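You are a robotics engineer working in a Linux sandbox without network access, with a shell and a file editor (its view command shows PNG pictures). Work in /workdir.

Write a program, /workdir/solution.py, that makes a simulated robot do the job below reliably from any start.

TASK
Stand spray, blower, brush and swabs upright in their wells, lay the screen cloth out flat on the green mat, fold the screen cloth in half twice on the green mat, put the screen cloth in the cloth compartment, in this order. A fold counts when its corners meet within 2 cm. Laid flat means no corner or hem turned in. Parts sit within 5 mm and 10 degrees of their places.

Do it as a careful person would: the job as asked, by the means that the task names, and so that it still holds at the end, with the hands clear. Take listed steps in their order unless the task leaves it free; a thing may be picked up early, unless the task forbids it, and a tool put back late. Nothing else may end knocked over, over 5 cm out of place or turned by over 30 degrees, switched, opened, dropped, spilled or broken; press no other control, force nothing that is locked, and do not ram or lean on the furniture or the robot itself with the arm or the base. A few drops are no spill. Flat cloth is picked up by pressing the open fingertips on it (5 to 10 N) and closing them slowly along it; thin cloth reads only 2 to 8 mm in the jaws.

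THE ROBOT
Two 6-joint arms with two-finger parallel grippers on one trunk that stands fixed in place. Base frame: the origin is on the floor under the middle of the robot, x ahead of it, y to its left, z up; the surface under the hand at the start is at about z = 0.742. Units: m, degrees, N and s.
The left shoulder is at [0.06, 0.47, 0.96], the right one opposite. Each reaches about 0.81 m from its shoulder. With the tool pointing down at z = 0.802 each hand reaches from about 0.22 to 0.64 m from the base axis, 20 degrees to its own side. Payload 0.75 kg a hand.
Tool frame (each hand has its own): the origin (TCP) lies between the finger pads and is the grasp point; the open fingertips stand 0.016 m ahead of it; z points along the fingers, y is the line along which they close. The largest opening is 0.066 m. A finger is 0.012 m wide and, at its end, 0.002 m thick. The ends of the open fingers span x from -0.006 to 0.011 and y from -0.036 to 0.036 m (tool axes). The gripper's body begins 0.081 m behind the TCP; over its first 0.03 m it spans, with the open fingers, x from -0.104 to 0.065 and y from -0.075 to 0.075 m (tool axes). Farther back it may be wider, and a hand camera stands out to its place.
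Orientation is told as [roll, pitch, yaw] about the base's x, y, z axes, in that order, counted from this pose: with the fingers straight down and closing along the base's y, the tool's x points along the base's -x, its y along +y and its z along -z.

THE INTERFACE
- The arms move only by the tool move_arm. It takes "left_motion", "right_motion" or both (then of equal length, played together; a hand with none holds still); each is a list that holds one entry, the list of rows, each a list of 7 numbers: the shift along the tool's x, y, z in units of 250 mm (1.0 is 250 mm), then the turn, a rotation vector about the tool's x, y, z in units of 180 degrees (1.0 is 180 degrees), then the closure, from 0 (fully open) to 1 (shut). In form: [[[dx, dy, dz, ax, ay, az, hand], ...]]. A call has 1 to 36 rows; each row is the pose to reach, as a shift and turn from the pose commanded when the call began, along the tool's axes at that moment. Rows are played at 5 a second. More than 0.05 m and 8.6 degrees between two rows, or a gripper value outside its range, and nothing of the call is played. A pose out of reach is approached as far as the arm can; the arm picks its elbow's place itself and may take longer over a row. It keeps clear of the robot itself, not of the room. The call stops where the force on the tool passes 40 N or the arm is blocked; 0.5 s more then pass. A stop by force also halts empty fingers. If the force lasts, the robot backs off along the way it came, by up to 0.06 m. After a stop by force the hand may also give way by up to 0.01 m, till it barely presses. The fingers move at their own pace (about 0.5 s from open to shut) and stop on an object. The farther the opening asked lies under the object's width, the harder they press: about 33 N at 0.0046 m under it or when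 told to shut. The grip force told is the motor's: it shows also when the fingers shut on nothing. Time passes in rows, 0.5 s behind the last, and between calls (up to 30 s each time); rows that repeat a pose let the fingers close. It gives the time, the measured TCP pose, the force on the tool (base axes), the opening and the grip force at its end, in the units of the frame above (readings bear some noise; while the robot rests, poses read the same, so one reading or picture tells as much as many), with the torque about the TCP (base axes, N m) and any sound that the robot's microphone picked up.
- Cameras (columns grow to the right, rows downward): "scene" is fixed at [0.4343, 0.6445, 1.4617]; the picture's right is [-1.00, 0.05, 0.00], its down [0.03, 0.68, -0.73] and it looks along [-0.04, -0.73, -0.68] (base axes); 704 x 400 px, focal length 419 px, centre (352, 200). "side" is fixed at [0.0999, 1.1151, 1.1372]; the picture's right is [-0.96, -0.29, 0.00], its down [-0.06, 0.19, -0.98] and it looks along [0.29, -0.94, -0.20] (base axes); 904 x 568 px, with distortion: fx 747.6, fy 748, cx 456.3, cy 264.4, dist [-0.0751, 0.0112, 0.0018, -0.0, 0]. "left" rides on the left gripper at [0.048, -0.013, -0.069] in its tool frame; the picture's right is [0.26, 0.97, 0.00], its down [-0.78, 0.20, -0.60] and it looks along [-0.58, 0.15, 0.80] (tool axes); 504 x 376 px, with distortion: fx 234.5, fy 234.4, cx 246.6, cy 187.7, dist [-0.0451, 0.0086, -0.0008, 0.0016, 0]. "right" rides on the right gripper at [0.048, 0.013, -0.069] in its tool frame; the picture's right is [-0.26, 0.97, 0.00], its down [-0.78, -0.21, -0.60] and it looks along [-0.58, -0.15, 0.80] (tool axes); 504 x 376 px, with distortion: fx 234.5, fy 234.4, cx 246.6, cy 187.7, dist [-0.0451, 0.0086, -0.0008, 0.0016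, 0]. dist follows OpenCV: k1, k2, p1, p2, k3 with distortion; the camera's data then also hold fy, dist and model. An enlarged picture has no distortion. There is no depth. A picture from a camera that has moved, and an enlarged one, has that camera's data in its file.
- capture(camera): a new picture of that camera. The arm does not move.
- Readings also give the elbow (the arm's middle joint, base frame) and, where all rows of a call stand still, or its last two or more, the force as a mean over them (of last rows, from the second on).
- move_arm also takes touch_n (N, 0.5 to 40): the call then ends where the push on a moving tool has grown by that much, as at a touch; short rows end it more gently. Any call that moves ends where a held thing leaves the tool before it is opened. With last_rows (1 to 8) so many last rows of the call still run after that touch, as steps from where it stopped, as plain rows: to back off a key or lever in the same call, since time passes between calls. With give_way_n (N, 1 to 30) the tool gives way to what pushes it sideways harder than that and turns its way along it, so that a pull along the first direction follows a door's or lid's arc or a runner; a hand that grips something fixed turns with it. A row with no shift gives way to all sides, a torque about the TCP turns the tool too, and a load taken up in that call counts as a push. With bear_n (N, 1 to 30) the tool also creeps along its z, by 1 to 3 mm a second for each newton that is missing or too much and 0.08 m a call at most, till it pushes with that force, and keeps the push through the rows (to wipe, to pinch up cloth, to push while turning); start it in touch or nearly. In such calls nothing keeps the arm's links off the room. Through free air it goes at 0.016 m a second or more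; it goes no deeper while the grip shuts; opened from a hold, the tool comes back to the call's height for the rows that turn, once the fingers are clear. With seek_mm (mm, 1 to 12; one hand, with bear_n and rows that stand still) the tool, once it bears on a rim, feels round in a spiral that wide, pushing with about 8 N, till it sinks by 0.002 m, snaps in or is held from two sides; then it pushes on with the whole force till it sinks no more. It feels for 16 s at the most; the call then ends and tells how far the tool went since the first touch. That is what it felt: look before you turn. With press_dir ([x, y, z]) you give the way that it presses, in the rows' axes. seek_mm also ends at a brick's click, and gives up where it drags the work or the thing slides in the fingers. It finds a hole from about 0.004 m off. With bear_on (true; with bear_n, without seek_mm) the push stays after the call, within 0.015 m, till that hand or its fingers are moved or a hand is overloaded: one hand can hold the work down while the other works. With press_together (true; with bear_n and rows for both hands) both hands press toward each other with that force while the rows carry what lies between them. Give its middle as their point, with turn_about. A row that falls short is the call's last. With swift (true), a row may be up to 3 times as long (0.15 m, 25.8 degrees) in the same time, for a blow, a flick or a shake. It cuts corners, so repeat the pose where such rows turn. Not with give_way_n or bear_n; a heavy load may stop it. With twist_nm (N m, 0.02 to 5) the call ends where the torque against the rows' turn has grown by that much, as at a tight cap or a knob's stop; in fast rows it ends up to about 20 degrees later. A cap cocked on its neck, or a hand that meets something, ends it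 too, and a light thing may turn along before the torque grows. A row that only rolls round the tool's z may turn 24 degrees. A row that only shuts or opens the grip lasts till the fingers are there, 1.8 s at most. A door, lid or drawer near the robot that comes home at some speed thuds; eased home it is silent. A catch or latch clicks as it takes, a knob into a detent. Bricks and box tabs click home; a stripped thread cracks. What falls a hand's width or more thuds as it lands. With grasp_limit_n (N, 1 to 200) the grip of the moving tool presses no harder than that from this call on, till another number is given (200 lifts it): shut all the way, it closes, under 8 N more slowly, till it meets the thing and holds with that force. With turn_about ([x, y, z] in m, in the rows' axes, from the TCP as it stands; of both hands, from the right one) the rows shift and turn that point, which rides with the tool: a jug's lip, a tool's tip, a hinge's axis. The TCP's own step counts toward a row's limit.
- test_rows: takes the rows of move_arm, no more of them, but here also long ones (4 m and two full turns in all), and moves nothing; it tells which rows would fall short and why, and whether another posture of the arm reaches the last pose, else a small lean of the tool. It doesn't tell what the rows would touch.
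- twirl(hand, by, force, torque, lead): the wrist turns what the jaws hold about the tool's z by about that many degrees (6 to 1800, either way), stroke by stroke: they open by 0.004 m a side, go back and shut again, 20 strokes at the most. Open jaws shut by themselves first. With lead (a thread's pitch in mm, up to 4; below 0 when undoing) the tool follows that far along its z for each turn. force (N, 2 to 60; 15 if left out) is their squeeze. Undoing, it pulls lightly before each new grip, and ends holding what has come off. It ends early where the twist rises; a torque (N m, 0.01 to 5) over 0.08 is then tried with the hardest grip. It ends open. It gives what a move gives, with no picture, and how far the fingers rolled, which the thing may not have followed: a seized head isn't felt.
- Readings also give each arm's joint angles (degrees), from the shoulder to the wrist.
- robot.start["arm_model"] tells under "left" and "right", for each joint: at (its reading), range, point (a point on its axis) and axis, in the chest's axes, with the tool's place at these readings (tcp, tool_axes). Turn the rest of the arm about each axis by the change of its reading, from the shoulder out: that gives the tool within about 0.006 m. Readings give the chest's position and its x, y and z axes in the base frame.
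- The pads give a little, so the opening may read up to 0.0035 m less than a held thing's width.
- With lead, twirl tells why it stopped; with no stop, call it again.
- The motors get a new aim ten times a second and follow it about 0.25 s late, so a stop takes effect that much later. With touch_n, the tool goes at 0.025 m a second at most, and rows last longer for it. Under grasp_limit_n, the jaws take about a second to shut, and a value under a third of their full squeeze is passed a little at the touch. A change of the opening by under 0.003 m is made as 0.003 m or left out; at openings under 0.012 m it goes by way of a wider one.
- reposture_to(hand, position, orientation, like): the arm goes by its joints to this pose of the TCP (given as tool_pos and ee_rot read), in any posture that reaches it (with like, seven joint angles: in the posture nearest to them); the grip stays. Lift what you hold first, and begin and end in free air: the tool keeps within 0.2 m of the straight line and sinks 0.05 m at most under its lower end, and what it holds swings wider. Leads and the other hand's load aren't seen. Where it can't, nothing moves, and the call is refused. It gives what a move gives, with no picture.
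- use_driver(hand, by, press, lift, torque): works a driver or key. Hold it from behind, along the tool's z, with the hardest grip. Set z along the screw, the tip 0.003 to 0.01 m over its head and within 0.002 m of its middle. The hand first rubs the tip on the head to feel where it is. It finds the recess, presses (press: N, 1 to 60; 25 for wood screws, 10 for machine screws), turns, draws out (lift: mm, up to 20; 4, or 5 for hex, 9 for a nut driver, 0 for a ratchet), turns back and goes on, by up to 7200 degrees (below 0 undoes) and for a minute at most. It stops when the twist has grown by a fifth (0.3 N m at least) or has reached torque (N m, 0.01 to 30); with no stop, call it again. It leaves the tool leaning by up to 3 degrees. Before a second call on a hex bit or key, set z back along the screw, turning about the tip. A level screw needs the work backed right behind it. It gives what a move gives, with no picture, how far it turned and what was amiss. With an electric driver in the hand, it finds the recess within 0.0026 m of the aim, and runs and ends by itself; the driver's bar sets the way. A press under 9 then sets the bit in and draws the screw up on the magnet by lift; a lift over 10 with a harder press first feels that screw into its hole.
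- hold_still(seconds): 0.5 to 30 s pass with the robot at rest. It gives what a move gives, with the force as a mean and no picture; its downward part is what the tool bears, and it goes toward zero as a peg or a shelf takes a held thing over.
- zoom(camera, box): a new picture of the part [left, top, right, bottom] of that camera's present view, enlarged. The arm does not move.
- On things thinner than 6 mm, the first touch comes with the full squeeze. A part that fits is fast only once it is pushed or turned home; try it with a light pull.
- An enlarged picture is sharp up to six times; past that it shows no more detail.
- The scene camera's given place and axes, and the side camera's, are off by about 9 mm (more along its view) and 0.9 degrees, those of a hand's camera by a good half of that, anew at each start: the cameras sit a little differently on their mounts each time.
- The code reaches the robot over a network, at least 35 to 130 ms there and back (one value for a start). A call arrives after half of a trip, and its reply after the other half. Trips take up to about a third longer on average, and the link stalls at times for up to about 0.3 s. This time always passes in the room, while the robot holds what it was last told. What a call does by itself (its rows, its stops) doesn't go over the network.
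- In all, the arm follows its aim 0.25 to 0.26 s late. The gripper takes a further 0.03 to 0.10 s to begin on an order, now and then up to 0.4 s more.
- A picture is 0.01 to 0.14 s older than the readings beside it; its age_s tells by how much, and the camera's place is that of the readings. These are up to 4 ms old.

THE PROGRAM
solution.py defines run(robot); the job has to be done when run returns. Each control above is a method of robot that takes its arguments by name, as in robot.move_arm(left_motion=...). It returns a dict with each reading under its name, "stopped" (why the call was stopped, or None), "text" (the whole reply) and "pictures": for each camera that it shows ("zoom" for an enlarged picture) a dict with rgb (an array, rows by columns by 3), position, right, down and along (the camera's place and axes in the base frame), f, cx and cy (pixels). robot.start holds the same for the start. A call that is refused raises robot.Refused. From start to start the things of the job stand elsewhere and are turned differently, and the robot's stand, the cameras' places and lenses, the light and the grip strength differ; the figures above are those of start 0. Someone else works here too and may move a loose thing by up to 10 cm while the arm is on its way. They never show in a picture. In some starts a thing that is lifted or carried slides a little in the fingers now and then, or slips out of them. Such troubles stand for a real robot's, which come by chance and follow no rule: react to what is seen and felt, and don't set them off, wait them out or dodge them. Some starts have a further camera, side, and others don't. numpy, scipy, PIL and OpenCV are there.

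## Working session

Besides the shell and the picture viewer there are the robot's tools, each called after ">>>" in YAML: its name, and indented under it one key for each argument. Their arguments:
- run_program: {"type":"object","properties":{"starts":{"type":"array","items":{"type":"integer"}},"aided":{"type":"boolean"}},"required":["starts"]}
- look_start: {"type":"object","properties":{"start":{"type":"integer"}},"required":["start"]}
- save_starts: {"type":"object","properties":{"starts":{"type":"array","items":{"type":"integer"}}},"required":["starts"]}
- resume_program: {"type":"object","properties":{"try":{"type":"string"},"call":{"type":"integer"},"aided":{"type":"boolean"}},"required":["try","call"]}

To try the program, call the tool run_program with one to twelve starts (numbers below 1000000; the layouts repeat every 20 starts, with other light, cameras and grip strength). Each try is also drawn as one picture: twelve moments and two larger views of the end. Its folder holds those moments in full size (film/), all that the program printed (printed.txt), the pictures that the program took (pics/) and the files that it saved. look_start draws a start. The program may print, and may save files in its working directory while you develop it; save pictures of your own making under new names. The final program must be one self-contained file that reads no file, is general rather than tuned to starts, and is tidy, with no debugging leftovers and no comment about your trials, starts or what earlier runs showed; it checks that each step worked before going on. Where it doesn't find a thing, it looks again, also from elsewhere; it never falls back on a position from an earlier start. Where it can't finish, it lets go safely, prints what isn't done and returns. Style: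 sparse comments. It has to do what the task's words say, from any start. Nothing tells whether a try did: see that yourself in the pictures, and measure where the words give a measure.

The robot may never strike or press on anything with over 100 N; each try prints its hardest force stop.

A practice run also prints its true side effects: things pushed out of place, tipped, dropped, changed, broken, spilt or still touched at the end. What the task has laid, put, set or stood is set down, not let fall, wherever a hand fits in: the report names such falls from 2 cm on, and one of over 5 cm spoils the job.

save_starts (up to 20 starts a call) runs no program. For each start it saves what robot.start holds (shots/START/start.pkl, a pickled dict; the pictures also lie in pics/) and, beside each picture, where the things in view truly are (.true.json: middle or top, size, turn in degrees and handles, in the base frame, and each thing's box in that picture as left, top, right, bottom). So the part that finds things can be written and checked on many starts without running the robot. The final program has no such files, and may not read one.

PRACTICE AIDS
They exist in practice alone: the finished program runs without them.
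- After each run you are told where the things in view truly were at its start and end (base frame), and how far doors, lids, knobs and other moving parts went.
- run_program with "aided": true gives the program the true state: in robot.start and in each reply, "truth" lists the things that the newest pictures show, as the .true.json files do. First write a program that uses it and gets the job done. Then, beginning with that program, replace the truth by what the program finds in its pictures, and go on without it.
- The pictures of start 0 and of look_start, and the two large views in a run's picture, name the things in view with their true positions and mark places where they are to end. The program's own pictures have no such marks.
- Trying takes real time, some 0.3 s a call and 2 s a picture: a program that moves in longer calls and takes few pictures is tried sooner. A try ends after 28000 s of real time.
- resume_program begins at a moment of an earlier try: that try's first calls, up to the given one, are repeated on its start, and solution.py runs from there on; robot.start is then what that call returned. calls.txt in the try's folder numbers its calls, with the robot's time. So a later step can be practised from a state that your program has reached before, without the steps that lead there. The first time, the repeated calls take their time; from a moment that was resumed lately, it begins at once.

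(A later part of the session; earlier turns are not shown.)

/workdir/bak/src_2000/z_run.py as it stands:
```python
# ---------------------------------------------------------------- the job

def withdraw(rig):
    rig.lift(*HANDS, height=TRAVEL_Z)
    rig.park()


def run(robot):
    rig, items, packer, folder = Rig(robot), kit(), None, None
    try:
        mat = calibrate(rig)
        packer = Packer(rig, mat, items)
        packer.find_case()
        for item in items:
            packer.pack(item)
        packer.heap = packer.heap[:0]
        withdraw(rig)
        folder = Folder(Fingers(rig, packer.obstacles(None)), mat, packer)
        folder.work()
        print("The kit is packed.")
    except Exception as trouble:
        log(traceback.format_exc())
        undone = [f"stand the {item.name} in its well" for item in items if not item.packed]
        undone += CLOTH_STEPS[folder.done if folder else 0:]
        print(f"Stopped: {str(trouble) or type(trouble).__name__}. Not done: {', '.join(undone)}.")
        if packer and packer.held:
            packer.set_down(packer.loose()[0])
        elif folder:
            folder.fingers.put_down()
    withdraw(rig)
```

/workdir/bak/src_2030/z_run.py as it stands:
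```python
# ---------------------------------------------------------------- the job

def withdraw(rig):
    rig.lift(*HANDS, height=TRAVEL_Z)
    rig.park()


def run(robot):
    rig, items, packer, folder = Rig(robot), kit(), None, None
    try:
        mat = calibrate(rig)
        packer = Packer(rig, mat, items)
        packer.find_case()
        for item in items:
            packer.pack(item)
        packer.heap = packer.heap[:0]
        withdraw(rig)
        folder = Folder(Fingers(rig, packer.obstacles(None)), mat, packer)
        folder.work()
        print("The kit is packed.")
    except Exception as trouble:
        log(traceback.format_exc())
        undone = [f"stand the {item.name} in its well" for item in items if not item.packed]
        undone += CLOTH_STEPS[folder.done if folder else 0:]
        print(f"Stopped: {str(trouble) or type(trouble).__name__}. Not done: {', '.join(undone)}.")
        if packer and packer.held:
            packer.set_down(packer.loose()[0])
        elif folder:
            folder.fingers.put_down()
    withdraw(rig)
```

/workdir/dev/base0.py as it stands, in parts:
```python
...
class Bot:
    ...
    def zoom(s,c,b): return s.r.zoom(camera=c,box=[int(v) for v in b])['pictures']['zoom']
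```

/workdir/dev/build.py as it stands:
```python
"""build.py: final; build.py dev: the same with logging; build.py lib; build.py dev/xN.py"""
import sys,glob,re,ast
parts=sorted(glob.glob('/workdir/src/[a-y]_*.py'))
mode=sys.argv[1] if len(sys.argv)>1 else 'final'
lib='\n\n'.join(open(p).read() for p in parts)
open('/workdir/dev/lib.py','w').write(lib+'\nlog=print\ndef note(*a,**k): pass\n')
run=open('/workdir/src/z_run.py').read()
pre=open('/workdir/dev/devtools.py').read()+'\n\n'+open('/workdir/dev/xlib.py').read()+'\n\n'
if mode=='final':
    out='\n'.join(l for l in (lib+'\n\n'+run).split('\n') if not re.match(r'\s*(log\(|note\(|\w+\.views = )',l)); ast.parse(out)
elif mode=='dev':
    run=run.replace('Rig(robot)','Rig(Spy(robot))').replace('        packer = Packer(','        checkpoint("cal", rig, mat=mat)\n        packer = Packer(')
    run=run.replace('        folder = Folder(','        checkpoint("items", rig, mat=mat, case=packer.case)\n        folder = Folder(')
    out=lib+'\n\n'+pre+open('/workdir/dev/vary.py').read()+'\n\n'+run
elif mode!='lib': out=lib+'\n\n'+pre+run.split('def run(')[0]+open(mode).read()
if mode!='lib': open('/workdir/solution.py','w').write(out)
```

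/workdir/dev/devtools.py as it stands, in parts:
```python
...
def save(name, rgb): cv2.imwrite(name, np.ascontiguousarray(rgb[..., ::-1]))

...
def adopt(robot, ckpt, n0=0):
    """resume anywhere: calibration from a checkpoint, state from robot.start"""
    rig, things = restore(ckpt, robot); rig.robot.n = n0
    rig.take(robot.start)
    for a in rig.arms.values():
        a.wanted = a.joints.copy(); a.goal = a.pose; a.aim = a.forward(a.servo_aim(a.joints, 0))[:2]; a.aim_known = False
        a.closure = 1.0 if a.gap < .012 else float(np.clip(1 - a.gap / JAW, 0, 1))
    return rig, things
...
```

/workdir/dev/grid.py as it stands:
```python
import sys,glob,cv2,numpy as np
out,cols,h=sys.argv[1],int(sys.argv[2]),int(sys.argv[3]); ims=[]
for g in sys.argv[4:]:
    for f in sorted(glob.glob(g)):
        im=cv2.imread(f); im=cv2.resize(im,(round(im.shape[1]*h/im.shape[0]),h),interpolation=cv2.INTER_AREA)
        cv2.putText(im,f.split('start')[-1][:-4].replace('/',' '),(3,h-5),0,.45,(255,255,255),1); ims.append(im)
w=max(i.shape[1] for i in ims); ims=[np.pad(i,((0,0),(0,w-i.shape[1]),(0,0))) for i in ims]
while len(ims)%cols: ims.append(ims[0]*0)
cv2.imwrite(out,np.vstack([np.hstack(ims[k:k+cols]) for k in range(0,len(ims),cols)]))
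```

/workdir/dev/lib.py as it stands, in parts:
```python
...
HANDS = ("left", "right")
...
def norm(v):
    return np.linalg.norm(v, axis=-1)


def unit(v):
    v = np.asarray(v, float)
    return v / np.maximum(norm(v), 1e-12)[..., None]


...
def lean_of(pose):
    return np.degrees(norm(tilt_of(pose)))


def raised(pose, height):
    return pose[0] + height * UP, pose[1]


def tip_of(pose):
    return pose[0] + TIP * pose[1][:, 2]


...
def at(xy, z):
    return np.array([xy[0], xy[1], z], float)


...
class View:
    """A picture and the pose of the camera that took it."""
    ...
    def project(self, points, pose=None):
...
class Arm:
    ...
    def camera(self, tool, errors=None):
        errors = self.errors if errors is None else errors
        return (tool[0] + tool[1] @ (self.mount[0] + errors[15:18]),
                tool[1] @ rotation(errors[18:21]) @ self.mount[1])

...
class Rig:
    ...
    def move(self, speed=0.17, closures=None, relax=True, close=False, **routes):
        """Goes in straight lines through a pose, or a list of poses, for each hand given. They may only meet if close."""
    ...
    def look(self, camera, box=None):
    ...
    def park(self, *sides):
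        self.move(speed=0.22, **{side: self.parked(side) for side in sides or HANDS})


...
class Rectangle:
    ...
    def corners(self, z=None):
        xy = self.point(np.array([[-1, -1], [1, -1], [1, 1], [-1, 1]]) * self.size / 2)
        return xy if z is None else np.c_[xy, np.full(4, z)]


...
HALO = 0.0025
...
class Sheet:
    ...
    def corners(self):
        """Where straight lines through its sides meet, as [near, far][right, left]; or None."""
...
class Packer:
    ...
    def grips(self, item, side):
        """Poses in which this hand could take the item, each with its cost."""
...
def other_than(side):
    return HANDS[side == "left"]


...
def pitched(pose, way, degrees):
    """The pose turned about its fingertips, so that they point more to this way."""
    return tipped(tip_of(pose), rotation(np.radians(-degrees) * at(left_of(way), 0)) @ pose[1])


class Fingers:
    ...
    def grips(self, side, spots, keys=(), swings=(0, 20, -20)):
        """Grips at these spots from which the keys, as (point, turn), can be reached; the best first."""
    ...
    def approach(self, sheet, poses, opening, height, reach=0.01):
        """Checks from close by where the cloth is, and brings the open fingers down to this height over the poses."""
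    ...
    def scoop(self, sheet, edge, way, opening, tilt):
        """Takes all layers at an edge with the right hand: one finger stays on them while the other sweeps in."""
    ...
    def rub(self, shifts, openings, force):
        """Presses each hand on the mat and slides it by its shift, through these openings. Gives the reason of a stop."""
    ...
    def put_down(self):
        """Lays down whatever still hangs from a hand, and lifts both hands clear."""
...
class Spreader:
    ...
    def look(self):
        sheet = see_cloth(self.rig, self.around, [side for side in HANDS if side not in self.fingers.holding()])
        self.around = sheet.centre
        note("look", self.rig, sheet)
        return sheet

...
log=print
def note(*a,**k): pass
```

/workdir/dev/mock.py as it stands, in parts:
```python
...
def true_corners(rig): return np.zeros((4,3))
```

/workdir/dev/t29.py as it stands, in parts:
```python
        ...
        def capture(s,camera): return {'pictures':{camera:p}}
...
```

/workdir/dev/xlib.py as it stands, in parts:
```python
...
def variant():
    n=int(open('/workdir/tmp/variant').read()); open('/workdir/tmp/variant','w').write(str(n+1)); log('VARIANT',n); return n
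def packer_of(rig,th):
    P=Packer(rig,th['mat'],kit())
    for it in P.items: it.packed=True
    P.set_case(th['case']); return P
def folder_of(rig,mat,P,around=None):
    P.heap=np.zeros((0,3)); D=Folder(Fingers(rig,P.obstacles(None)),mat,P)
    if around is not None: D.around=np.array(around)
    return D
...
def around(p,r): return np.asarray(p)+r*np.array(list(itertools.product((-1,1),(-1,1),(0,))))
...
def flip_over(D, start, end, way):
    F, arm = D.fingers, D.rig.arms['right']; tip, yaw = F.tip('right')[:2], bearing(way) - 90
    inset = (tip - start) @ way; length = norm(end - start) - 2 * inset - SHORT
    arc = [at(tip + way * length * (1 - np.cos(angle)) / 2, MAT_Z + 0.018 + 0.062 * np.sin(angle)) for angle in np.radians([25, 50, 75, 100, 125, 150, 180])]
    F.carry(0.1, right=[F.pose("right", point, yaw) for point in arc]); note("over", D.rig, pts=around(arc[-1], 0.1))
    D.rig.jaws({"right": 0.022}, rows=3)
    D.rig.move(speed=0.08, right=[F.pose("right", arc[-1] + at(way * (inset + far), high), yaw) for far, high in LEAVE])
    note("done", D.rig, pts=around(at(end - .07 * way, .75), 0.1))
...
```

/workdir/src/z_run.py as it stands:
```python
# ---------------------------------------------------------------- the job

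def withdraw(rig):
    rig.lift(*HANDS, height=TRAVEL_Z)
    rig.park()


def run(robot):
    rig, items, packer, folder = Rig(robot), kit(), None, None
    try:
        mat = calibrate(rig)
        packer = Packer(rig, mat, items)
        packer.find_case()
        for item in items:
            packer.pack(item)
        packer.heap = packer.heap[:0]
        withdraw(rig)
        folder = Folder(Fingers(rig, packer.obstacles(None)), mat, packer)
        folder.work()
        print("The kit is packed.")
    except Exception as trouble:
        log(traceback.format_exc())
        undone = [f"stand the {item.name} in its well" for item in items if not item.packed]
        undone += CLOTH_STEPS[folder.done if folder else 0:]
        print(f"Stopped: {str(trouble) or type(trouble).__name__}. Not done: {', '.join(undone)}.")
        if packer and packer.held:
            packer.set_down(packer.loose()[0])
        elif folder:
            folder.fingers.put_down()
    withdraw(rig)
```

```bash
cd /workdir; cat dev/xlib.py dev/x41.py dev/xs.sh dev/sm.py; cat dev/devtools.py
```

```text
def any_level(arm,xy,closing,z=CLOTH_Z):
    ps=[p for p in (arm.level(at(xy,z),closing+90),arm.level(at(xy,z),closing-90)) if p]
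    return min(ps,key=lambda p:abs(wrap(arm.yaw(p)-arm.outward(p[0])))+2*lean_of(p)) if ps else None
def slide(rig,side,shift,force,speed=.05):
    a=rig.arms[side]; n=int(np.ceil(norm(shift)/speed*5)); g=a.goal; R=a.aim[1]
    r=rig.follow({side:[(g[0]+at(shift,0)*k/n,g[1]) for k in range(1,n+1)]},relax=False,**(dict(bear_n=force,press_dir=(-R[2]).tolist()) if force else {}))
    a.aim=(at(a.aim[0],a.forward(a.joints)[0][2]),a.aim[1]) if force else a.aim; a.aim_known=False
    log('slide',r,a.pose[0],a.goal[0],rig.reply[side+'_contact_force'])
def peek(rig,name,cam,p,r=.05):
    save(name+'.png',rig.look_at(cam,np.array(p)+r*np.array(list(itertools.product((-1,1),(-1,1),(0,.6)))),1.0).rgb); log(name,true_corners(rig).tolist(),[a.gap for a in rig.arms.values()],rig.robot.time)
def shut(rig,side,force=7,rows=6):
    for k in range(3):
        if not rig.press(side,force,0.0,rows=rows if k==0 else 2): break
    log('shut',side,rig.arms[side].gap)
def forces(rig,tag): log(tag,[(rig.reply[s+'_contact_force'],rig.arms[s].pose[0].round(3).tolist(),rig.arms[s].gap) for s in HANDS],rig.robot.time)
def variant():
    n=int(open('/workdir/tmp/variant').read()); open('/workdir/tmp/variant','w').write(str(n+1)); log('VARIANT',n); return n
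def packer_of(rig,th):
    P=Packer(rig,th['mat'],kit())
    for it in P.items: it.packed=True
    P.set_case(th['case']); return P
def folder_of(rig,mat,P,around=None):
    P.heap=np.zeros((0,3)); D=Folder(Fingers(rig,P.obstacles(None)),mat,P)
    if around is not None: D.around=np.array(around)
    return D
def cornershots(rig,name):
    save(name+'.png',np.hstack([cv2.resize(rig.look_at('scene',c+.035*np.array(list(itertools.product((-1,1),(-1,1),(0,)))),1.0).rgb[:,152:552],(200,200),interpolation=cv2.INTER_AREA) for c in true_corners(rig)]))
def shot(rig, name, c, r=.11, h=.16):
    save(name + '.png', rig.look_at('scene', at(c, .742) + np.array(list(itertools.product((-r, r), (-r, r), (0, h)))), 1.0).rgb)
    if 'side' in rig.robot.start['pictures']:
        v = View(rig.robot.start['pictures']['side']); p = v.project(at(c, .742 + h / 2)); save(name + 's.png', rig.robot.zoom(camera='side', box=[int(a) for a in np.r_[p - [90, 57], p + [90, 57]]])['pictures']['zoom']['rgb'])
    log(name, (true_corners(rig) * 1000).round().astype(int).tolist(), quality(rig.robot.truth['screen cloth']), [a.gap for a in rig.arms.values()])
def P_(tip, axes): return (np.asarray(tip) - TIP * axes[:, 2], axes)
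def around(p,r): return np.asarray(p)+r*np.array(list(itertools.product((-1,1),(-1,1),(0,))))
def cs(rig, tag):
    rig.robot.capture(camera='scene'); c = true_corners(rig); t = tip_of(rig.arms['right'].pose)
    log(tag, 'tip', (t * 1000).round().astype(int).tolist(), 'rel', ((c - at(t, .742)) * 1000).round().astype(int).tolist(), 'max', round(norm(c[:, None] - c).max() * 1000), round(norm(c[:, None, :2] - c[:, :2]).max() * 1000), 'top', round((rig.robot.truth['screen cloth']['top_z'] - .742) * 1000), rig.arms['right'].gap)
def ridge_grab(D, strip, out=.048, high=.029, lift=.08, bias=.002, lean=-26):
    fingers, rig, (left, right) = D.fingers, D.rig, D.rig.arms.values()
    near, far = strip.corners().mean(1); inward = unit(far - near)
    heading, spot = bearing(inward), near + D.margin * inward + bias * left_of(inward)
    pleat = next(filter(left.can, (tipped(at(spot, CLOTH_Z), facing(heading - skew, 35)) for skew in range(0, 13, 2))), None)
    rig.park("right"); fingers.pinch(strip, {"left": Grip(0, pleat, inward)}, 0.046, tries=1); spot = fingers.tip("left")[:2]
    fingers.carry(0.06, left=tipped(at(spot, MAT_Z + lift), pleat[1]))
    ridge = tipped(at(spot + out * inward, MAT_Z + high), facing(heading, lean)); log('can', right.can(ridge))
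    rig.move(speed=0.2, closures={"right": 1 - 0.05 / JAW}, right=tipped(tip_of(ridge) + at(0.07 * inward, 0.08), facing(heading, -16)))
    rig.move(speed=0.1, close=True, right=backed(ridge, 0.04)); rig.settle("right")
    rig.move(speed=0.06, close=True, right=ridge); rig.settle("right")
    shot(rig, 's0', spot + .06 * inward, .09, .05)
    fingers.clasp("right"); rig.jaws({"left": 0.025})
    rig.move(speed=0.1, close=True, left=[backed(left.goal, 0.03), raised(backed(left.goal, 0.03), 0.06)]); rig.park("left")
    return spot, inward
def trailing(frame, x, y, z, pitch):
    return tipped(at(frame.point([x, y]), z), facing(frame.yaw + 90, pitch, -90))
def eye(rig, name):
    v = View(rig.robot.start['pictures']['right']); a = rig.arms['right']; p = v.project(tip_of(a.pose), a.camera(a.pose))
    save(name + '.png', rig.robot.zoom(camera='right', box=[int(x) for x in np.r_[np.clip(p - [170, 127], 0, None), np.clip(p + [170, 127], None, [504, 376])]])['pictures']['zoom']['rgb'])
def sweep(rig, way, shift, to, force=7, rows=8):
    a = rig.arms['right']; position, axes = a.aim; c0 = a.closure; c1 = 1 - to / JAW
    plan = [(a.inverse(position + at(way, 0) * shift * k / rows, axes, a.wanted), c0 + (c1 - c0) * k / rows) for k in range(1, rows + 1)]
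    r = rig.send({'right': plan}, bear_n=force, press_dir=(-UP @ axes).tolist())
    if r: rig.press('right', force, to, rows=2)
    a.aim = (at(a.aim[0], a.forward(a.joints)[0][2]), a.aim[1]); a.goal, a.wanted, a.aim_known = a.pose, a.joints, False
def end_pose(D, edge, way, op, out, tilt):
    return pitched(D.rig.arms['right'].level(at(edge + way * (op / 2 - out), CLOTH_Z), bearing(way) - 90), way, tilt)
def flip(D, tip, stop, yaw, h=.018, rise=.062):
    F = D.fingers; way = unit(stop - tip)
    F.carry(.1, right=[F.pose('right', at(tip + (stop - tip) * (1 - np.cos(a)) / 2, MAT_Z + h + rise * np.sin(a)), yaw) for a in np.radians([25, 50, 75, 100, 125, 150, 180])])
def brush(rig, way, wide=.022):
    rig.jaws({'right': wide}, rows=3); g = rig.arms['right'].goal
    rig.move(speed=.08, right=[(g[0] + at(way, 0) * .03 + .012 * UP, g[1]), (g[0] + at(way, 0) * .06 + .08 * UP, g[1])])
def low_stow(D, case):
    F, rig = D.fingers, D.rig; arm = rig.arms['right']
    packet = D.look(); start, end = packet.corners().mean(0); way = unit(end - start); yaw = bearing(way) - 90
    F.approach(packet, {"right": F.pose("right", at(start + 0.012 * way, MAT_Z), yaw)}, LOOP, 0.006); rig.settle('right'); F.clasp('right')
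    tip = F.tip('right')[:2]; ell = (end - tip) @ way; log('ell', ell); cs(rig, 'grabbed')
    F.carry(.06, right=F.pose('right', at(tip - .005 * way, MAT_Z + .025), yaw)); x = COMPARTMENT[0] + .003
    F.carry(.08, right=[trailing(case, x, y, FLOOR_Z + h, p) for y, h, p in ((.21, .035, 20), (.15, .05, 20), (.09, .052, 20), (.03, .04, 20), (.074 - ell, .03, 10), (.074 - ell, .018, 10))])
    F.release('right', opening=.035); cs(rig, 'released'); shot(rig, 's9', case.point(COMPARTMENT), .1, .04)
def state(rig, tag, edge, way):
    a = rig.arms['right']; p = a.pose; t = tip_of(p); y = p[1][:, 1] * np.sign(p[1][:2, 1] @ way)
    log('  ', tag, 'tilt %.2f' % np.degrees(np.arcsin(y[2])), 'outer/inner in %.1f %.1f' % tuple(((t + s * y * a.gap / 2)[:2] - edge) @ way * 1000 for s in (-1, 1)),
        'z %.1f %.1f' % tuple(((t + s * y * a.gap / 2)[2] - MAT_Z) * 1000 for s in (-1, 1)), 'gap', a.gap, rig.reply['right_finger_force'], rig.reply['right_contact_force'])
def staged(D, strip, edge, way, op, tilts, force=7, out=.006, follow=.5, stages=4, pics=True, to=0.0, limit=None, rows=8):
    """tilts: tilt at the start and at the end of each stage"""
    F, rig = D.fingers, D.rig; a = rig.arms['right']
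    F.approach(strip, {'right': end_pose(D, edge, way, op, out, tilts[0])}, op, .002); state(rig, 'hover', edge, way)
    rig.press('right', force, bear_on=True); state(rig, 'press', edge, way); n = rows // stages; lim = dict(grasp_limit_n=limit) if limit else {}
    if pics: eye(rig, 'e0')
    for s in range(stages):
        plan = []; base = a.aim
        for k in range(1, n + 1):
            p = pitched(base, way, (tilts[s + 1] - tilts[s]) * k / n)
            plan.append((a.inverse(p[0] + at(way, 0) * follow * (op - to) * k / rows, p[1], a.wanted), 1 - (op - (op - to) * (s * n + k) / rows) / JAW))
        r = rig.send({'right': plan}, bear_n=force, bear_on=s < stages - 1, **lim, press_dir=(-UP @ base[1]).tolist())
        a.aim = (at(a.aim[0], a.forward(a.joints)[0][2]), a.aim[1]); a.goal, a.wanted, a.aim_known = a.pose, a.joints, False
        state(rig, 'stage', edge, way)
        if pics: eye(rig, 'e%d' % (s + 1))
    if r: rig.press('right', force, to, rows=2)
    F.carry(0.06, right=[raised(a.goal, 0.004), raised(a.goal, 0.014)]); state(rig, 'up', edge, way); eye(rig, 'e9')
def flip_over(D, start, end, way):
    F, arm = D.fingers, D.rig.arms['right']; tip, yaw = F.tip('right')[:2], bearing(way) - 90
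    inset = (tip - start) @ way; length = norm(end - start) - 2 * inset - SHORT
    arc = [at(tip + way * length * (1 - np.cos(angle)) / 2, MAT_Z + 0.018 + 0.062 * np.sin(angle)) for angle in np.radians([25, 50, 75, 100, 125, 150, 180])]
    F.carry(0.1, right=[F.pose("right", point, yaw) for point in arc]); note("over", D.rig, pts=around(arc[-1], 0.1))
    D.rig.jaws({"right": 0.022}, rows=3)
    D.rig.move(speed=0.08, right=[F.pose("right", arc[-1] + at(way * (inset + far), high), yaw) for far, high in LEAVE])
    note("done", D.rig, pts=around(at(end - .07 * way, .75), 0.1))
def rolling(D, strip, edge, way, op, step, least, force=7, out=.006, follow=.5, stages=1, limit=None, rows=8, tilt_of_gap=None):
    F, rig = D.fingers, D.rig; a = rig.arms['right']; gaps = np.linspace(op, 0, rows + 1)
    tilts = np.degrees(np.arcsin(step / np.maximum(gaps, least))) if tilt_of_gap is None else tilt_of_gap(gaps)
    F.approach(strip, {'right': end_pose(D, edge, way, op, out, tilts[0])}, op, .002)
    rig.press('right', force, bear_on=True); state(rig, 'press', edge, way); n = rows // stages; lim = dict(grasp_limit_n=limit) if limit else {}
    for s in range(stages):
        plan = []; base = a.aim
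        for k in range(1, n + 1):
            p = pitched(base, way, tilts[s * n + k] - tilts[s * n])
            plan.append((a.inverse(p[0] + at(way, 0) * follow * op * k / rows, p[1], a.wanted), 1 - gaps[s * n + k] / JAW))
        r = rig.send({'right': plan}, bear_n=force, bear_on=s < stages - 1, **lim, press_dir=(-UP @ base[1]).tolist())
        a.aim = (at(a.aim[0], a.forward(a.joints)[0][2]), a.aim[1]); a.goal, a.wanted, a.aim_known = a.pose, a.joints, False
        state(rig, 'stage', edge, way)
        if stages > 1: eye(rig, 'e%d' % (s + 1))
    if r: rig.press('right', force, 0.0, rows=2)
    F.carry(0.06, right=[raised(a.goal, 0.004), raised(a.goal, 0.014)]); state(rig, 'up', edge, way); eye(rig, 'e9')
def run(robot):
  try:
    rig, th = adopt(robot, '/workdir/runs/082_start92/items.ckpt', 395); mat = th['mat']; P = packer_of(rig, th)
    D = folder_of(rig, mat, P, (.40, -.09)); v = variant(); F = D.fingers; a = rig.arms['right']
    strip = D.look(); start, end = strip.corners().mean(0); way = unit(end - start); rig.park('left'); edge = start + HALO * way
    if v < 2:
        op, s0 = [(.034, .046), (.036, .005)][v]
        F.approach(strip, {'right': end_pose(D, edge, way, op, -s0, 0)}, op, .002)
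        F.rub({'right': way * op / 2}, np.linspace(op, 0, 7)[1:], 5); state(rig, 'pre', edge, way); eye(rig, 'e0')
        rig.move(speed=.06, right=[raised(a.goal, .004)]); rig.jaws({'right': .02}); rig.move(speed=.1, right=[raised(a.goal, .04)])
        rig.move(speed=.1, closures={'right': 0.0}, right=raised(end_pose(D, edge, way, .036, .006, 0), .03)); eye(rig, 'e1')
        staged(D, None, edge, way, .036, [2.5] * 2, stages=1, pics=False)
        flip_over(D, start, end, way)
    else:
        staged(D, strip, edge, way, .036, [1] * 2, stages=1, pics=False, force=10, limit=5)
        flip_over(D, start, end, way); F.put_down(); packet = D.look(); far = packet.corners()[1, 1]; log('corner', far)
        spot = far - .005 * way - .025 * packet.box.axes[0]; op = .05
        F.approach(None, {'right': a.level(at(spot - way * op / 2, CLOTH_Z + .003), bearing(way) - 90)}, op, .004); eye(rig, 'e0')
        F.rub({'right': way * .011}, np.linspace(op, op - .02, 6)[1:], 4); eye(rig, 'e1'); cs(rig, 'slid')
        rig.move(speed=.06, right=[raised(a.goal, .004), raised(a.goal, .06)]); note('done', rig, pts=around(at(end - .07 * way, .75), 0.1))
  except Exception: log(traceback.format_exc())
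#!/bin/bash
# xs.sh N : logs and pictures of the last N runs
cd /workdir; date; ds=$(ls -d runs/* | tail -$1)
for d in $ds; do echo $d; grep -v "n01\|shift\|hover\|VARIANT\|_over" $d/log.txt | sed 's/c [0-9]* t [0-9.]* w [0-9]* \[\[.*\]\] 0\.\([0-9]*\) PACKET/PACKET/' | cut -c1-260 ; done
python3 dev/grid.py tmp/g1.png ${2:-3} 230 $(for d in $ds; do echo $d/e?.png $d/n0[2-6]*.png; done)
"""one compact line per start: the cloth states in order"""
import sys,re
for d in sys.argv[1:]:
    t=open(d+'/log.txt').read(); t=t[t.find('CHECKPOINT items') if 'CHECKPOINT items' in t else 0:]; out=[]
    for l in t.split('\n'):
        l=re.sub(r'np.float64\(([^)]*)\)',r'\1',l)
        m=re.match(r'n(\d+)_(look|stowed) c (\d+) t [\d.]+ w \d+ +(\[\[.*?\]\]|None) ([\d.]+|None) (.*?) ?\[[-\d.]+, [-\d.]+\] ?\(',l)
        if m:
            q=m[6].replace(', ',',')
            q=re.sub(r'FLAT sides (\S+) z (\S+) top \d+',r'F\1z\2',q); q=re.sub(r'STRIP \S+=(\d+) \S+=(\d+)',r'STRIP \1,\2',q); q=re.sub(r' top \d+','',q).replace('PACKET max ','PK')
            out.append(('\n   ' if q else '')+('n%s c%s '%(m[1],m[3]) if q else '')+m[5].lstrip('0')+(' '+q if q else ''))
        elif l.startswith('pinched'): out.append('p'+'/'.join(str(round(float(x)*1000)) for x in re.findall(r'0\.\d+',l)) if not re.search(r'0\.00[3-9]|0\.01',l) else 'p'+'/'.join('%.1f'%(float(x)*1000) for x in re.findall(r'0\.\d+',l)))
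        elif l.startswith('draw'): out.append('D')
        elif l.startswith('scooped'): out.append('S%.1f@%d'%(float(l.split()[1])*1000,float(l.split()[2])*1000))
        elif 'blocked' in l: out.append('BLOCKED')
        elif l.startswith('widen'): out.append('W%d'%(float(l.split()[2])*1000))
        elif l.startswith('misfit 0.294 0.294') and 'inf' not in l:
            v=[float(x) for x in re.findall(r'[\d.]+',l[l.index('['):l.index(']')])]
            if max(v)<.025: out.append('m%d,%d'%(v[0]*1000,v[1]*1000))
        elif l.startswith('LOST'): out.append('LOST:'+'>'.join(re.findall(r', in (\w+)',l)[-2:]))
        elif 'TOO NEAR' in l: out.append('NEAR')
        elif 'passed its limit' in l: out.append('FORCE')
        elif 'note:' in l: out.append('!')
        elif l.startswith(('Stopped','The kit')): out.append(l[:22])
    print(d[-7:].replace('start',''),re.sub(r'(! )+','! ',' '.join(out)))
import pickle, time, os, traceback
np.set_printoptions(linewidth=200, suppress=True, precision=3)
class Spy:
    """dev wrapper: counts calls, keeps truth"""
    def __init__(s, robot, n0=0):
        s._r = robot; s.start = robot.start; s.Refused = robot.Refused; s.n = n0; s.truth = {}; s.time = 0
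        s._note(robot.start)
    def _note(s, r):
        for t in r.get('truth') or []: s.truth[t['name']] = t
        s.time = r.get('time_s', s.time)
    def __getattr__(s, name):
        if name.startswith('_'): raise AttributeError(name)
        f = getattr(s._r, name)
        def g(**k):
            s.n += 1
            r = f(**k); s._note(r)
            if r.get('stopped'): log('   [%d] %s stopped: %s' % (s.n, name, r['stopped']))
            odd = [l for l in r['text'].split('\n') if not l.startswith(('left_', 'right_', 'left joints', 'right joints', 'chest', 'time', 'taken', 'stopped')) and 'times;' not in l and 'so far' not in l and 'truth' not in l]
            if odd and name != 'test_rows': log('   [%d] %s note: %s' % (s.n, name, ' | '.join(odd)[:300]))
            return r
        return g
def checkpoint(name, rig, **things):
    spy = rig.robot; rig.robot = None
    pickle.dump(dict(rig=rig.__dict__ | dict(arms={k: a.__dict__ for k, a in rig.arms.items()}), n=spy.n, start=spy.start,
                     things={k: (type(v).__name__, v.__dict__) for k, v in things.items()}), open(name + '.ckpt', 'wb'))
    rig.robot = spy
    log('CHECKPOINT', name, 'call', spy.n, 'time', spy.time)
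def restore(path, robot):
    D = pickle.load(open(path, 'rb'))
    def make(cls, d):
        o = object.__new__(cls); o.__dict__.update(d); return o
    rig = make(Rig, D['rig']); rig.arms = {k: make(Arm, a) for k, a in rig.arms.items()}
    rig.robot = Spy(robot, D['n']); rig.robot.start = D['start']
    return rig, {k: make(globals()[c], d) for k, (c, d) in D['things'].items()}
def save(name, rgb): cv2.imwrite(name, np.ascontiguousarray(rgb[..., ::-1]))

import builtins
T0=time.time()
def log(*a):
    with open('log.txt','a') as f: builtins.print(*a,file=f)
print=log
NOTE=[0]
TN=dict(spray='spray bottle',blower='air blower',brush='dust brush',swabs='swab tube')
def note_item(tag,rig,item,place=None,view=None,rating=None,case=None,well=None):
    t=rig.robot.truth.get(TN[item.name],{}); foot,axis=place or (item.foot,item.axis)
    if view is not None:
        im=cv2.resize(np.ascontiguousarray(view.rgb),None,fx=2,fy=2,interpolation=cv2.INTER_CUBIC)
        pts=foot+item.edges(foot,axis,view)[0]@upright_to(axis).T
        if case is not None:
            loc,_=case.rims([item],False); pts=np.r_[pts,np.c_[case.point(loc[:,:2]),np.full(len(loc),case.z)]]
        for q in view.project(pts)*2+.5: cv2.circle(im,tuple(np.int32(q.clip(-1e4,1e4)*16).tolist()),12,(255,255,0),-1,cv2.LINE_AA,4)
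        save(tag+'_'+item.name+'.png',im)
    log(tag,item.name,'c',rig.robot.n,'t',rig.robot.time,'w',round(time.time()-T0),'foot',(foot*1000).round(1),'axis',axis[:2].round(3),'r',None if rating is None else np.round(rating,2),
        '' if well is None else 'off well %s'%((foot-well)*1000).round(1),'true',t.get('centre'),t.get('tilt'),'gap',[a.gap for a in rig.arms.values()])
def note(name,rig,sheet=None,pts=None,**k):
    """dev: picture and truth of this moment"""
    NOTE[0]+=1; tag='n%02d_%s'%(NOTE[0],name)
    if 'item' in k: return note_item(tag,rig,**k)
    if sheet is None:
        if pts is None: pts=np.array([[x,y,z] for x in (.25,.62) for y in (-.3,.12) for z in (.74,1.05 if name=='hung' else .8)])
        save(tag+'.png',rig.look_at('scene',pts,1.0).rgb)
    t=rig.robot.truth.get('screen cloth',{})
    if sheet is not None:
        g=Raster((.2,-.57),(.7,.35),.001); c=sheet.centre
        g=Raster(c-[.22,.26],c+[.22,.26],.001)
        pts=np.dstack([g.xy,np.full(g.shape,CLOTH_Z)])
        im=g.warp(sheet.views[-1],sheet.views[-1].rgb,CLOTH_Z)*.6
        for v in sheet.views[-2::-1]:
            m=v.shows(pts[::4,::4]); m=cv2.resize(m.astype(np.uint8),g.shape[::-1])>0; im[m]=g.warp(v,v.rgb,CLOTH_Z)[m]
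        im=np.ascontiguousarray(im.clip(0,255).astype(np.uint8)); P=lambda p:tuple(int(round(a)) for a in g.cells(p))
        cv2.polylines(im,[g.cells(sheet.outline).round().astype(np.int32)],True,(255,255,255),1)
        for v in sheet.vertices:
            cv2.circle(im,P(v.point),4,(0,255,255),1); cv2.putText(im,'%.1f'%v.flaw,P(v.point+v.inward*.03),0,.5,(0,0,255),2)
        for k,q in enumerate(t.get('own_corners',[])): cv2.circle(im,P(q),3,(255,0,0),-1)
        cv2.putText(im,tag,(3,15),0,.5,(255,255,255),1)
        save(tag+'.png',im); pickle.dump(([v.__dict__ for v in sheet.views],t),open(tag+'.pkl','wb'))
    log(tag,'c',rig.robot.n,'t',rig.robot.time,'w',round(time.time()-T0),t.get('own_corners'),t.get('lies_open'),quality(t),[a.gap for a in rig.arms.values()],
        '' if sheet is None else ('area %.3f'%(sheet.area/CLOTH**2),sheet.box.size.round(3).tolist()))
def which_start():
    return int(os.getcwd().split('start')[-1].split('_')[0])
def adopt(robot, ckpt, n0=0):
    """resume anywhere: calibration from a checkpoint, state from robot.start"""
    rig, things = restore(ckpt, robot); rig.robot.n = n0
    rig.take(robot.start)
    for a in rig.arms.values():
        a.wanted = a.joints.copy(); a.goal = a.pose; a.aim = a.forward(a.servo_aim(a.joints, 0))[:2]; a.aim_known = False
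        a.closure = 1.0 if a.gap < .012 else float(np.clip(1 - a.gap / JAW, 0, 1))
    return rig, things
def closeup(rig, name, p, side, dist=.17, r=.05):
    rig.lift(side); rig.move(speed=.22, closures={side: 0.0}, **{side: rig.vantage(side, np.array(p, float), dist)})
    save(name + '.png', rig.look_at(side, np.array(p) + r * np.array(list(itertools.product((-1, 1), (-1, 1), (0,)))), 1.0).rgb)
def true_corners(rig): return np.array(rig.robot.truth['screen cloth']['own_corners'])
def quality(t):
    if 'own_corners' not in t: return ''
    c=np.array(t['own_corners']); o=t['lies_open']; r=lambda a:np.round(np.array(a)*1000).astype(int).tolist()
    if o>.85:
        best=None
        for m in (1,-1):
            q=np.array([[-1,-1],[1,-1],[1,1],[-1,1]])*.147*[1,m]; u,_,v=np.linalg.svd((c[:,:2]-c[:,:2].mean(0)).T@q); e=c[:,:2]-c[:,:2].mean(0)-q@(u@v).T
        return 'FLAT sides %s z %s top %s'%(r(norm(c-np.roll(c,1,0))-.294),r(c[:,2]-.742),r(t['top_z']-.742))
    if .42<o<.62:
        d=sorted((norm(c[i]-c[j]),i,j) for i in range(4) for j in range(i))[:2]
        if d[1][0]<.05: return 'STRIP '+' '.join('%s=%d'%(r((c[i]-c[j])*np.sign(c[i,2]-c[j,2]+1e-6)),l*1000) for l,i,j in d)
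    if o<.36 and norm(c[:,None]-c).max()<.07: return 'PACKET max %d %s top %s'%(norm(c[:,None]-c).max()*1000,r(c-at(c.mean(0),.742)),r(t['top_z']-.742))
    return ''
class _Suppress:
    def __init__(s, *k): s.k = k
    def __enter__(s): pass
    def __exit__(s, t, v, tb):
        if t is None or not issubclass(t, s.k): return False
        fr = traceback.extract_tb(tb)
        if fr[0].name == 'work': log('LOST', ['File line %d, in %s' % (f.lineno, f.name) for f in fr][-3:])
        return True
class contextlib: suppress = _Suppress
```

```bash
cd /workdir; cat >> dev/xlib.py <<'EOF'
def pk(rig, tag):
    rig.robot.capture(camera='scene'); c = true_corners(rig)
    log(tag, ((c - [0, 0, .742]) * 1000).round().astype(int).tolist(), 'max', round(norm(c[:, None] - c).max() * 1000), round(norm(c[:, None, :2] - c[:, :2]).max() * 1000), 'top', round((rig.robot.truth['screen cloth']['top_z'] - .742) * 1000))
def even_up(D, way, op=.05, travel=.02, force=4, inside=.004, side_in=.03, tilt=0):
    F, rig = D.fingers, D.rig
    packet = D.look(); far = packet.corners()[1, 1]; log('corner', far, packet.box.size)
    spot = far - (HALO + inside + op / 2) * way - side_in * packet.box.axes[0]
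    side, g = min(((s, g) for s in HANDS for g in F.grips(s, [(0, spot, way)], (), (0,))), key=lambda p: p[1].cost); a = rig.arms[side]
    log('even', side, lean_of(g.pose)); rig.park(other_than(side))
    F.approach(None, {side: pitched(raised(g.pose, .003), way, tilt)}, op, .004)
    F.rub({side: way * travel / 2}, np.linspace(op, op - travel, 6)[1:], force); pk(rig, 'slid')
    v = View(rig.robot.start['pictures'][side]); p = v.project(tip_of(a.pose), a.camera(a.pose))
    save('e1.png', rig.robot.zoom(camera=side, box=[int(x) for x in np.r_[np.clip(p - [170, 127], 0, None), np.clip(p + [170, 127], None, [504, 376])]])['pictures']['zoom']['rgb'])
    rig.move(speed=.06, **{side: [raised(a.goal, .004), raised(a.goal, .06)]}); rig.park(side); note('even', rig, pts=around(at(far - .07 * way - [.07, 0], .75), 0.1)); pk(rig, 'evened')
EOF
cat > dev/x42.py <<'EOF'
def run(robot):
  global SHORT
  try:
    rig, th = adopt(robot, '/workdir/runs/082_start92/items.ckpt', 395); mat = th['mat']; P = packer_of(rig, th)
    D = folder_of(rig, mat, P, (.40, -.09)); v = variant(); F = D.fingers; a = rig.arms['right']
    strip = D.look(); start, end = strip.corners().mean(0); way = unit(end - start); rig.park('left'); edge = start + HALO * way
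    SHORT = [.012, .02, .012][v]
    F.scoop(strip, edge, way, .036, 3)
    flip_over(D, start, end, way); F.put_down(); pk(rig, 'flipped'); D.around = end - .07 * way
    even_up(D, way, **[{}, dict(travel=.028, op=.06), dict(force=7, side_in=.045, travel=.024)][v])
  except Exception: log(traceback.format_exc())
EOF
echo 0 > tmp/variant; python3 dev/build.py dev/x42.py
```

```text
(no output)
```

>>> resume_program:
  try: "082_start92"
  call: 395
  aided: true

```text
start 92: the program ran to its end; ended at 747 s after 44 calls; force stops 0; side effects: none; picture: runs/107_start92/film.png
truly, at the start (base frame, m): spray bottle middle [0.671, 0.18, 0.799], turned -5.0 degrees; air blower middle [0.531, 0.235, 0.802], turned -98.0 degrees; dust brush middle [0.54, 0.17, 0.795], turned -102.0 degrees; swab tube middle [0.41, 0.357, 0.784], turned 119.0 degrees; screen cloth middle [0.33, 0.152, 0.759], its own corners [[0.305, 0.256, 0.741], [0.335, 0.163, 0.741], [0.421, 0.034, 0.743], [0.272, 0.184, 0.772]], 20% lying open; green mat top [0.46, -0.12, 0.742], turned 90.0 degrees; cloth compartment top [0.386, -0.455, 0.744], turned -90.0 degrees; sound lead middle [0.376, 0.575, 0.743]; video plug middle [0.511, 0.671, 0.746], turned -90.0 degrees; sound plug middle [0.513, 0.604, 0.745], turned -90.0 degrees; sound plug middle [0.513, 0.546, 0.745], turned -90.0 degrees; network lead middle [0.376, 0.45, 0.743]; network plug middle [0.512, 0.479, 0.747], turned -90.0 degrees; network plug middle [0.512, 0.421, 0.747], turned -90.0 degrees
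truly, at the end (base frame, m): spray bottle middle [0.523, -0.38, 0.803], turned -52.0 degrees; air blower middle [0.523, -0.436, 0.806], turned -113.0 degrees; dust brush middle [0.522, -0.489, 0.799], turned -120.0 degrees; swab tube middle [0.523, -0.533, 0.788], turned 78.0 degrees; screen cloth middle [0.393, -0.026, 0.748], its own corners [[0.457, 0.044, 0.743], [0.449, 0.037, 0.756], [0.458, 0.053, 0.745], [0.463, 0.04, 0.75]], 26% lying open; green mat top [0.46, -0.12, 0.742], turned 90.0 degrees; cloth compartment top [0.386, -0.455, 0.744], turned -90.0 degrees; sound lead middle [0.376, 0.575, 0.743]; network lead middle [0.376, 0.45, 0.743]; kit case middle [0.42, -0.455, 0.754], turned -90.0 degrees; sound plug middle [0.513, 0.546, 0.745], turned -90.0 degrees; network plug middle [0.512, 0.479, 0.747], turned -90.0 degrees; sound plug middle [0.513, 0.604, 0.745], turned -90.0 degrees; network plug middle [0.512, 0.421, 0.747], turned -90.0 degrees; video plug middle [0.511, 0.671, 0.746], turned -90.0 degrees
```

>>> resume_program:
  try: "082_start92"
  call: 395
  aided: true

```text
start 92: the program ran to its end; ended at 748 s after 45 calls; force stops 0; side effects: none; picture: runs/108_start92/film.png
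truly, at the start (base frame, m): spray bottle middle [0.671, 0.18, 0.799], turned -5.0 degrees; air blower middle [0.531, 0.235, 0.802], turned -98.0 degrees; dust brush middle [0.54, 0.17, 0.795], turned -102.0 degrees; swab tube middle [0.41, 0.357, 0.784], turned 119.0 degrees; screen cloth middle [0.33, 0.152, 0.759], its own corners [[0.305, 0.256, 0.741], [0.335, 0.163, 0.741], [0.421, 0.034, 0.743], [0.272, 0.184, 0.772]], 20% lying open; green mat top [0.46, -0.12, 0.742], turned 90.0 degrees; cloth compartment top [0.386, -0.455, 0.744], turned -90.0 degrees; sound lead middle [0.376, 0.575, 0.743]; video plug middle [0.511, 0.671, 0.746], turned -90.0 degrees; sound plug middle [0.513, 0.604, 0.745], turned -90.0 degrees; sound plug middle [0.513, 0.546, 0.745], turned -90.0 degrees; network lead middle [0.376, 0.45, 0.743]; network plug middle [0.512, 0.479, 0.747], turned -90.0 degrees; network plug middle [0.512, 0.421, 0.747], turned -90.0 degrees
truly, at the end (base frame, m): spray bottle middle [0.523, -0.38, 0.803], turned -52.0 degrees; air blower middle [0.523, -0.436, 0.806], turned -113.0 degrees; dust brush middle [0.522, -0.489, 0.799], turned -120.0 degrees; swab tube middle [0.523, -0.533, 0.788], turned 78.0 degrees; screen cloth middle [0.394, -0.022, 0.747], its own corners [[0.453, 0.058, 0.743], [0.444, 0.04, 0.763], [0.458, 0.058, 0.748], [0.459, 0.05, 0.748]], 26% lying open; green mat top [0.46, -0.12, 0.742], turned 90.0 degrees; cloth compartment top [0.386, -0.455, 0.744], turned -90.0 degrees; sound lead middle [0.376, 0.575, 0.743]; network lead middle [0.376, 0.45, 0.743]; kit case middle [0.42, -0.455, 0.754], turned -90.0 degrees; sound plug middle [0.513, 0.546, 0.745], turned -90.0 degrees; network plug middle [0.512, 0.479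, 0.747], turned -90.0 degrees; sound plug middle [0.513, 0.604, 0.745], turned -90.0 degrees; network plug middle [0.512, 0.421, 0.747], turned -90.0 degrees; video plug middle [0.511, 0.671, 0.746], turned -90.0 degrees
```

>>> resume_program:
  try: "082_start92"
  call: 395
  aided: true

```text
start 92: the program ran to its end; ended at 743 s after 41 calls; force stops 0; side effects: none; picture: runs/109_start92/film.png
truly, at the start (base frame, m): spray bottle middle [0.671, 0.18, 0.799], turned -5.0 degrees; air blower middle [0.531, 0.235, 0.802], turned -98.0 degrees; dust brush middle [0.54, 0.17, 0.795], turned -102.0 degrees; swab tube middle [0.41, 0.357, 0.784], turned 119.0 degrees; screen cloth middle [0.33, 0.152, 0.759], its own corners [[0.305, 0.256, 0.741], [0.335, 0.163, 0.741], [0.421, 0.034, 0.743], [0.272, 0.184, 0.772]], 20% lying open; green mat top [0.46, -0.12, 0.742], turned 90.0 degrees; cloth compartment top [0.386, -0.455, 0.744], turned -90.0 degrees; sound lead middle [0.376, 0.575, 0.743]; video plug middle [0.511, 0.671, 0.746], turned -90.0 degrees; sound plug middle [0.513, 0.604, 0.745], turned -90.0 degrees; sound plug middle [0.513, 0.546, 0.745], turned -90.0 degrees; network lead middle [0.376, 0.45, 0.743]; network plug middle [0.512, 0.479, 0.747], turned -90.0 degrees; network plug middle [0.512, 0.421, 0.747], turned -90.0 degrees
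truly, at the end (base frame, m): spray bottle middle [0.523, -0.38, 0.803], turned -52.0 degrees; air blower middle [0.523, -0.436, 0.806], turned -113.0 degrees; dust brush middle [0.522, -0.489, 0.799], turned -120.0 degrees; swab tube middle [0.523, -0.533, 0.788], turned 78.0 degrees; screen cloth middle [0.393, -0.024, 0.748], its own corners [[0.461, 0.046, 0.743], [0.447, 0.042, 0.757], [0.459, 0.056, 0.744], [0.468, 0.04, 0.744]], 27% lying open; green mat top [0.46, -0.12, 0.742], turned 90.0 degrees; cloth compartment top [0.386, -0.455, 0.744], turned -90.0 degrees; sound lead middle [0.376, 0.575, 0.743]; network lead middle [0.376, 0.45, 0.743]; kit case middle [0.42, -0.455, 0.754], turned -90.0 degrees; sound plug middle [0.513, 0.546, 0.745], turned -90.0 degrees; network plug middle [0.512, 0.479, 0.747], turned -90.0 degrees; sound plug middle [0.513, 0.604, 0.745], turned -90.0 degrees; network plug middle [0.512, 0.421, 0.747], turned -90.0 degrees; video plug middle [0.511, 0.671, 0.746], turned -90.0 degrees
```

```bash
cd /workdir; dev/xs.sh 3 5
```

```text
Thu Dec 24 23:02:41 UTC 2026
runs/107_start92
scooped 0.0029 0.02680471568713867
n03_done PACKET max 26 [[1, 4, 1], [-12, -11, 9], [3, 10, 3], [8, -3, 4]] top 25 [0.066, 0.0218] 
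flipped [[459, 44, 1], [446, 29, 9], [461, 50, 3], [466, 37, 4]] max 26 26 top 25
n04_look PACKET max 26 [[1, 4, 1], [-12, -11, 9], [3, 10, 3], [8, -3, 4]] top 25 [0.066, 0.0655] ('area 0.246', [0.154, 0.147])
corner [0.461 0.053] [0.154 0.147]
even left 0.0
slid [[458, 34, 1], [447, 22, 29], [458, 41, 8], [458, 34, 14]] max 32 22 top 29
n05_even PACKET max 21 [[0, 1, 1], [-8, -6, 14], [1, 10, 3], [6, -3, 8]] top 22 [0.0311, 0.0655] 
evened [[457, 44, 1], [449, 37, 14], [458, 53, 3], [463, 40, 8]] max 21 18 top 22
runs/108_start92
scooped 0.0029 0.025816962285014115
n03_done PACKET max 28 [[-1, 7, 1], [-13, -13, 11], [7, 7, 5], [7, 0, 3]] top 32 [0.066, 0.0218] 
flipped [[458, 45, 1], [446, 25, 11], [465, 45, 5], [465, 38, 3]] max 28 28 top 32
n04_look PACKET max 28 [[-1, 7, 1], [-13, -13, 11], [7, 7, 5], [7, 0, 3]] top 32 [0.066, 0.0655] ('area 0.253', [0.154, 0.148])
corner [0.463 0.051] [0.154 0.148]
even left 0.0
slid [[456, 53, 1], [441, 24, 31], [461, 39, 4], [459, 36, 7]] max 44 33 top 31
n05_even PACKET max 28 [[-1, 6, 1], [-10, -12, 21], [5, 6, 6], [6, -2, 6]] top 22 [0.0303, 0.0655] 
evened [[453, 58, 1], [444, 40, 21], [458, 58, 6], [459, 50, 6]] max 28 23 top 22
runs/109_start92
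scooped 0.003 0.025524549620302064
n03_done PACKET max 27 [[3, 4, 1], [-15, -12, 8], [3, 8, 5], [10, -2, 5]] top 28 [0.066, 0.0218] 
flipped [[460, 46, 1], [442, 30, 8], [460, 50, 5], [467, 40, 5]] max 27 27 top 28
n04_look PACKET max 27 [[3, 4, 1], [-15, -12, 8], [3, 8, 5], [10, -2, 5]] top 28 [0.066, 0.066] ('area 0.252', [0.154, 0.15])
corner [0.46  0.051] [0.154 0.15 ]
even left 0.0
slid [[461, 43, 1], [444, 34, 30], [452, 56, 11], [466, 39, 9]] max 35 23 top 32
n05_even PACKET max 24 [[2, 0, 1], [-12, -4, 15], [0, 10, 2], [9, -6, 2]] top 30 [0.0244, 0.066] 
evened [[461, 46, 1], [447, 42, 15], [459, 56, 2], [468, 40, 2]] max 25 21 top 30
```

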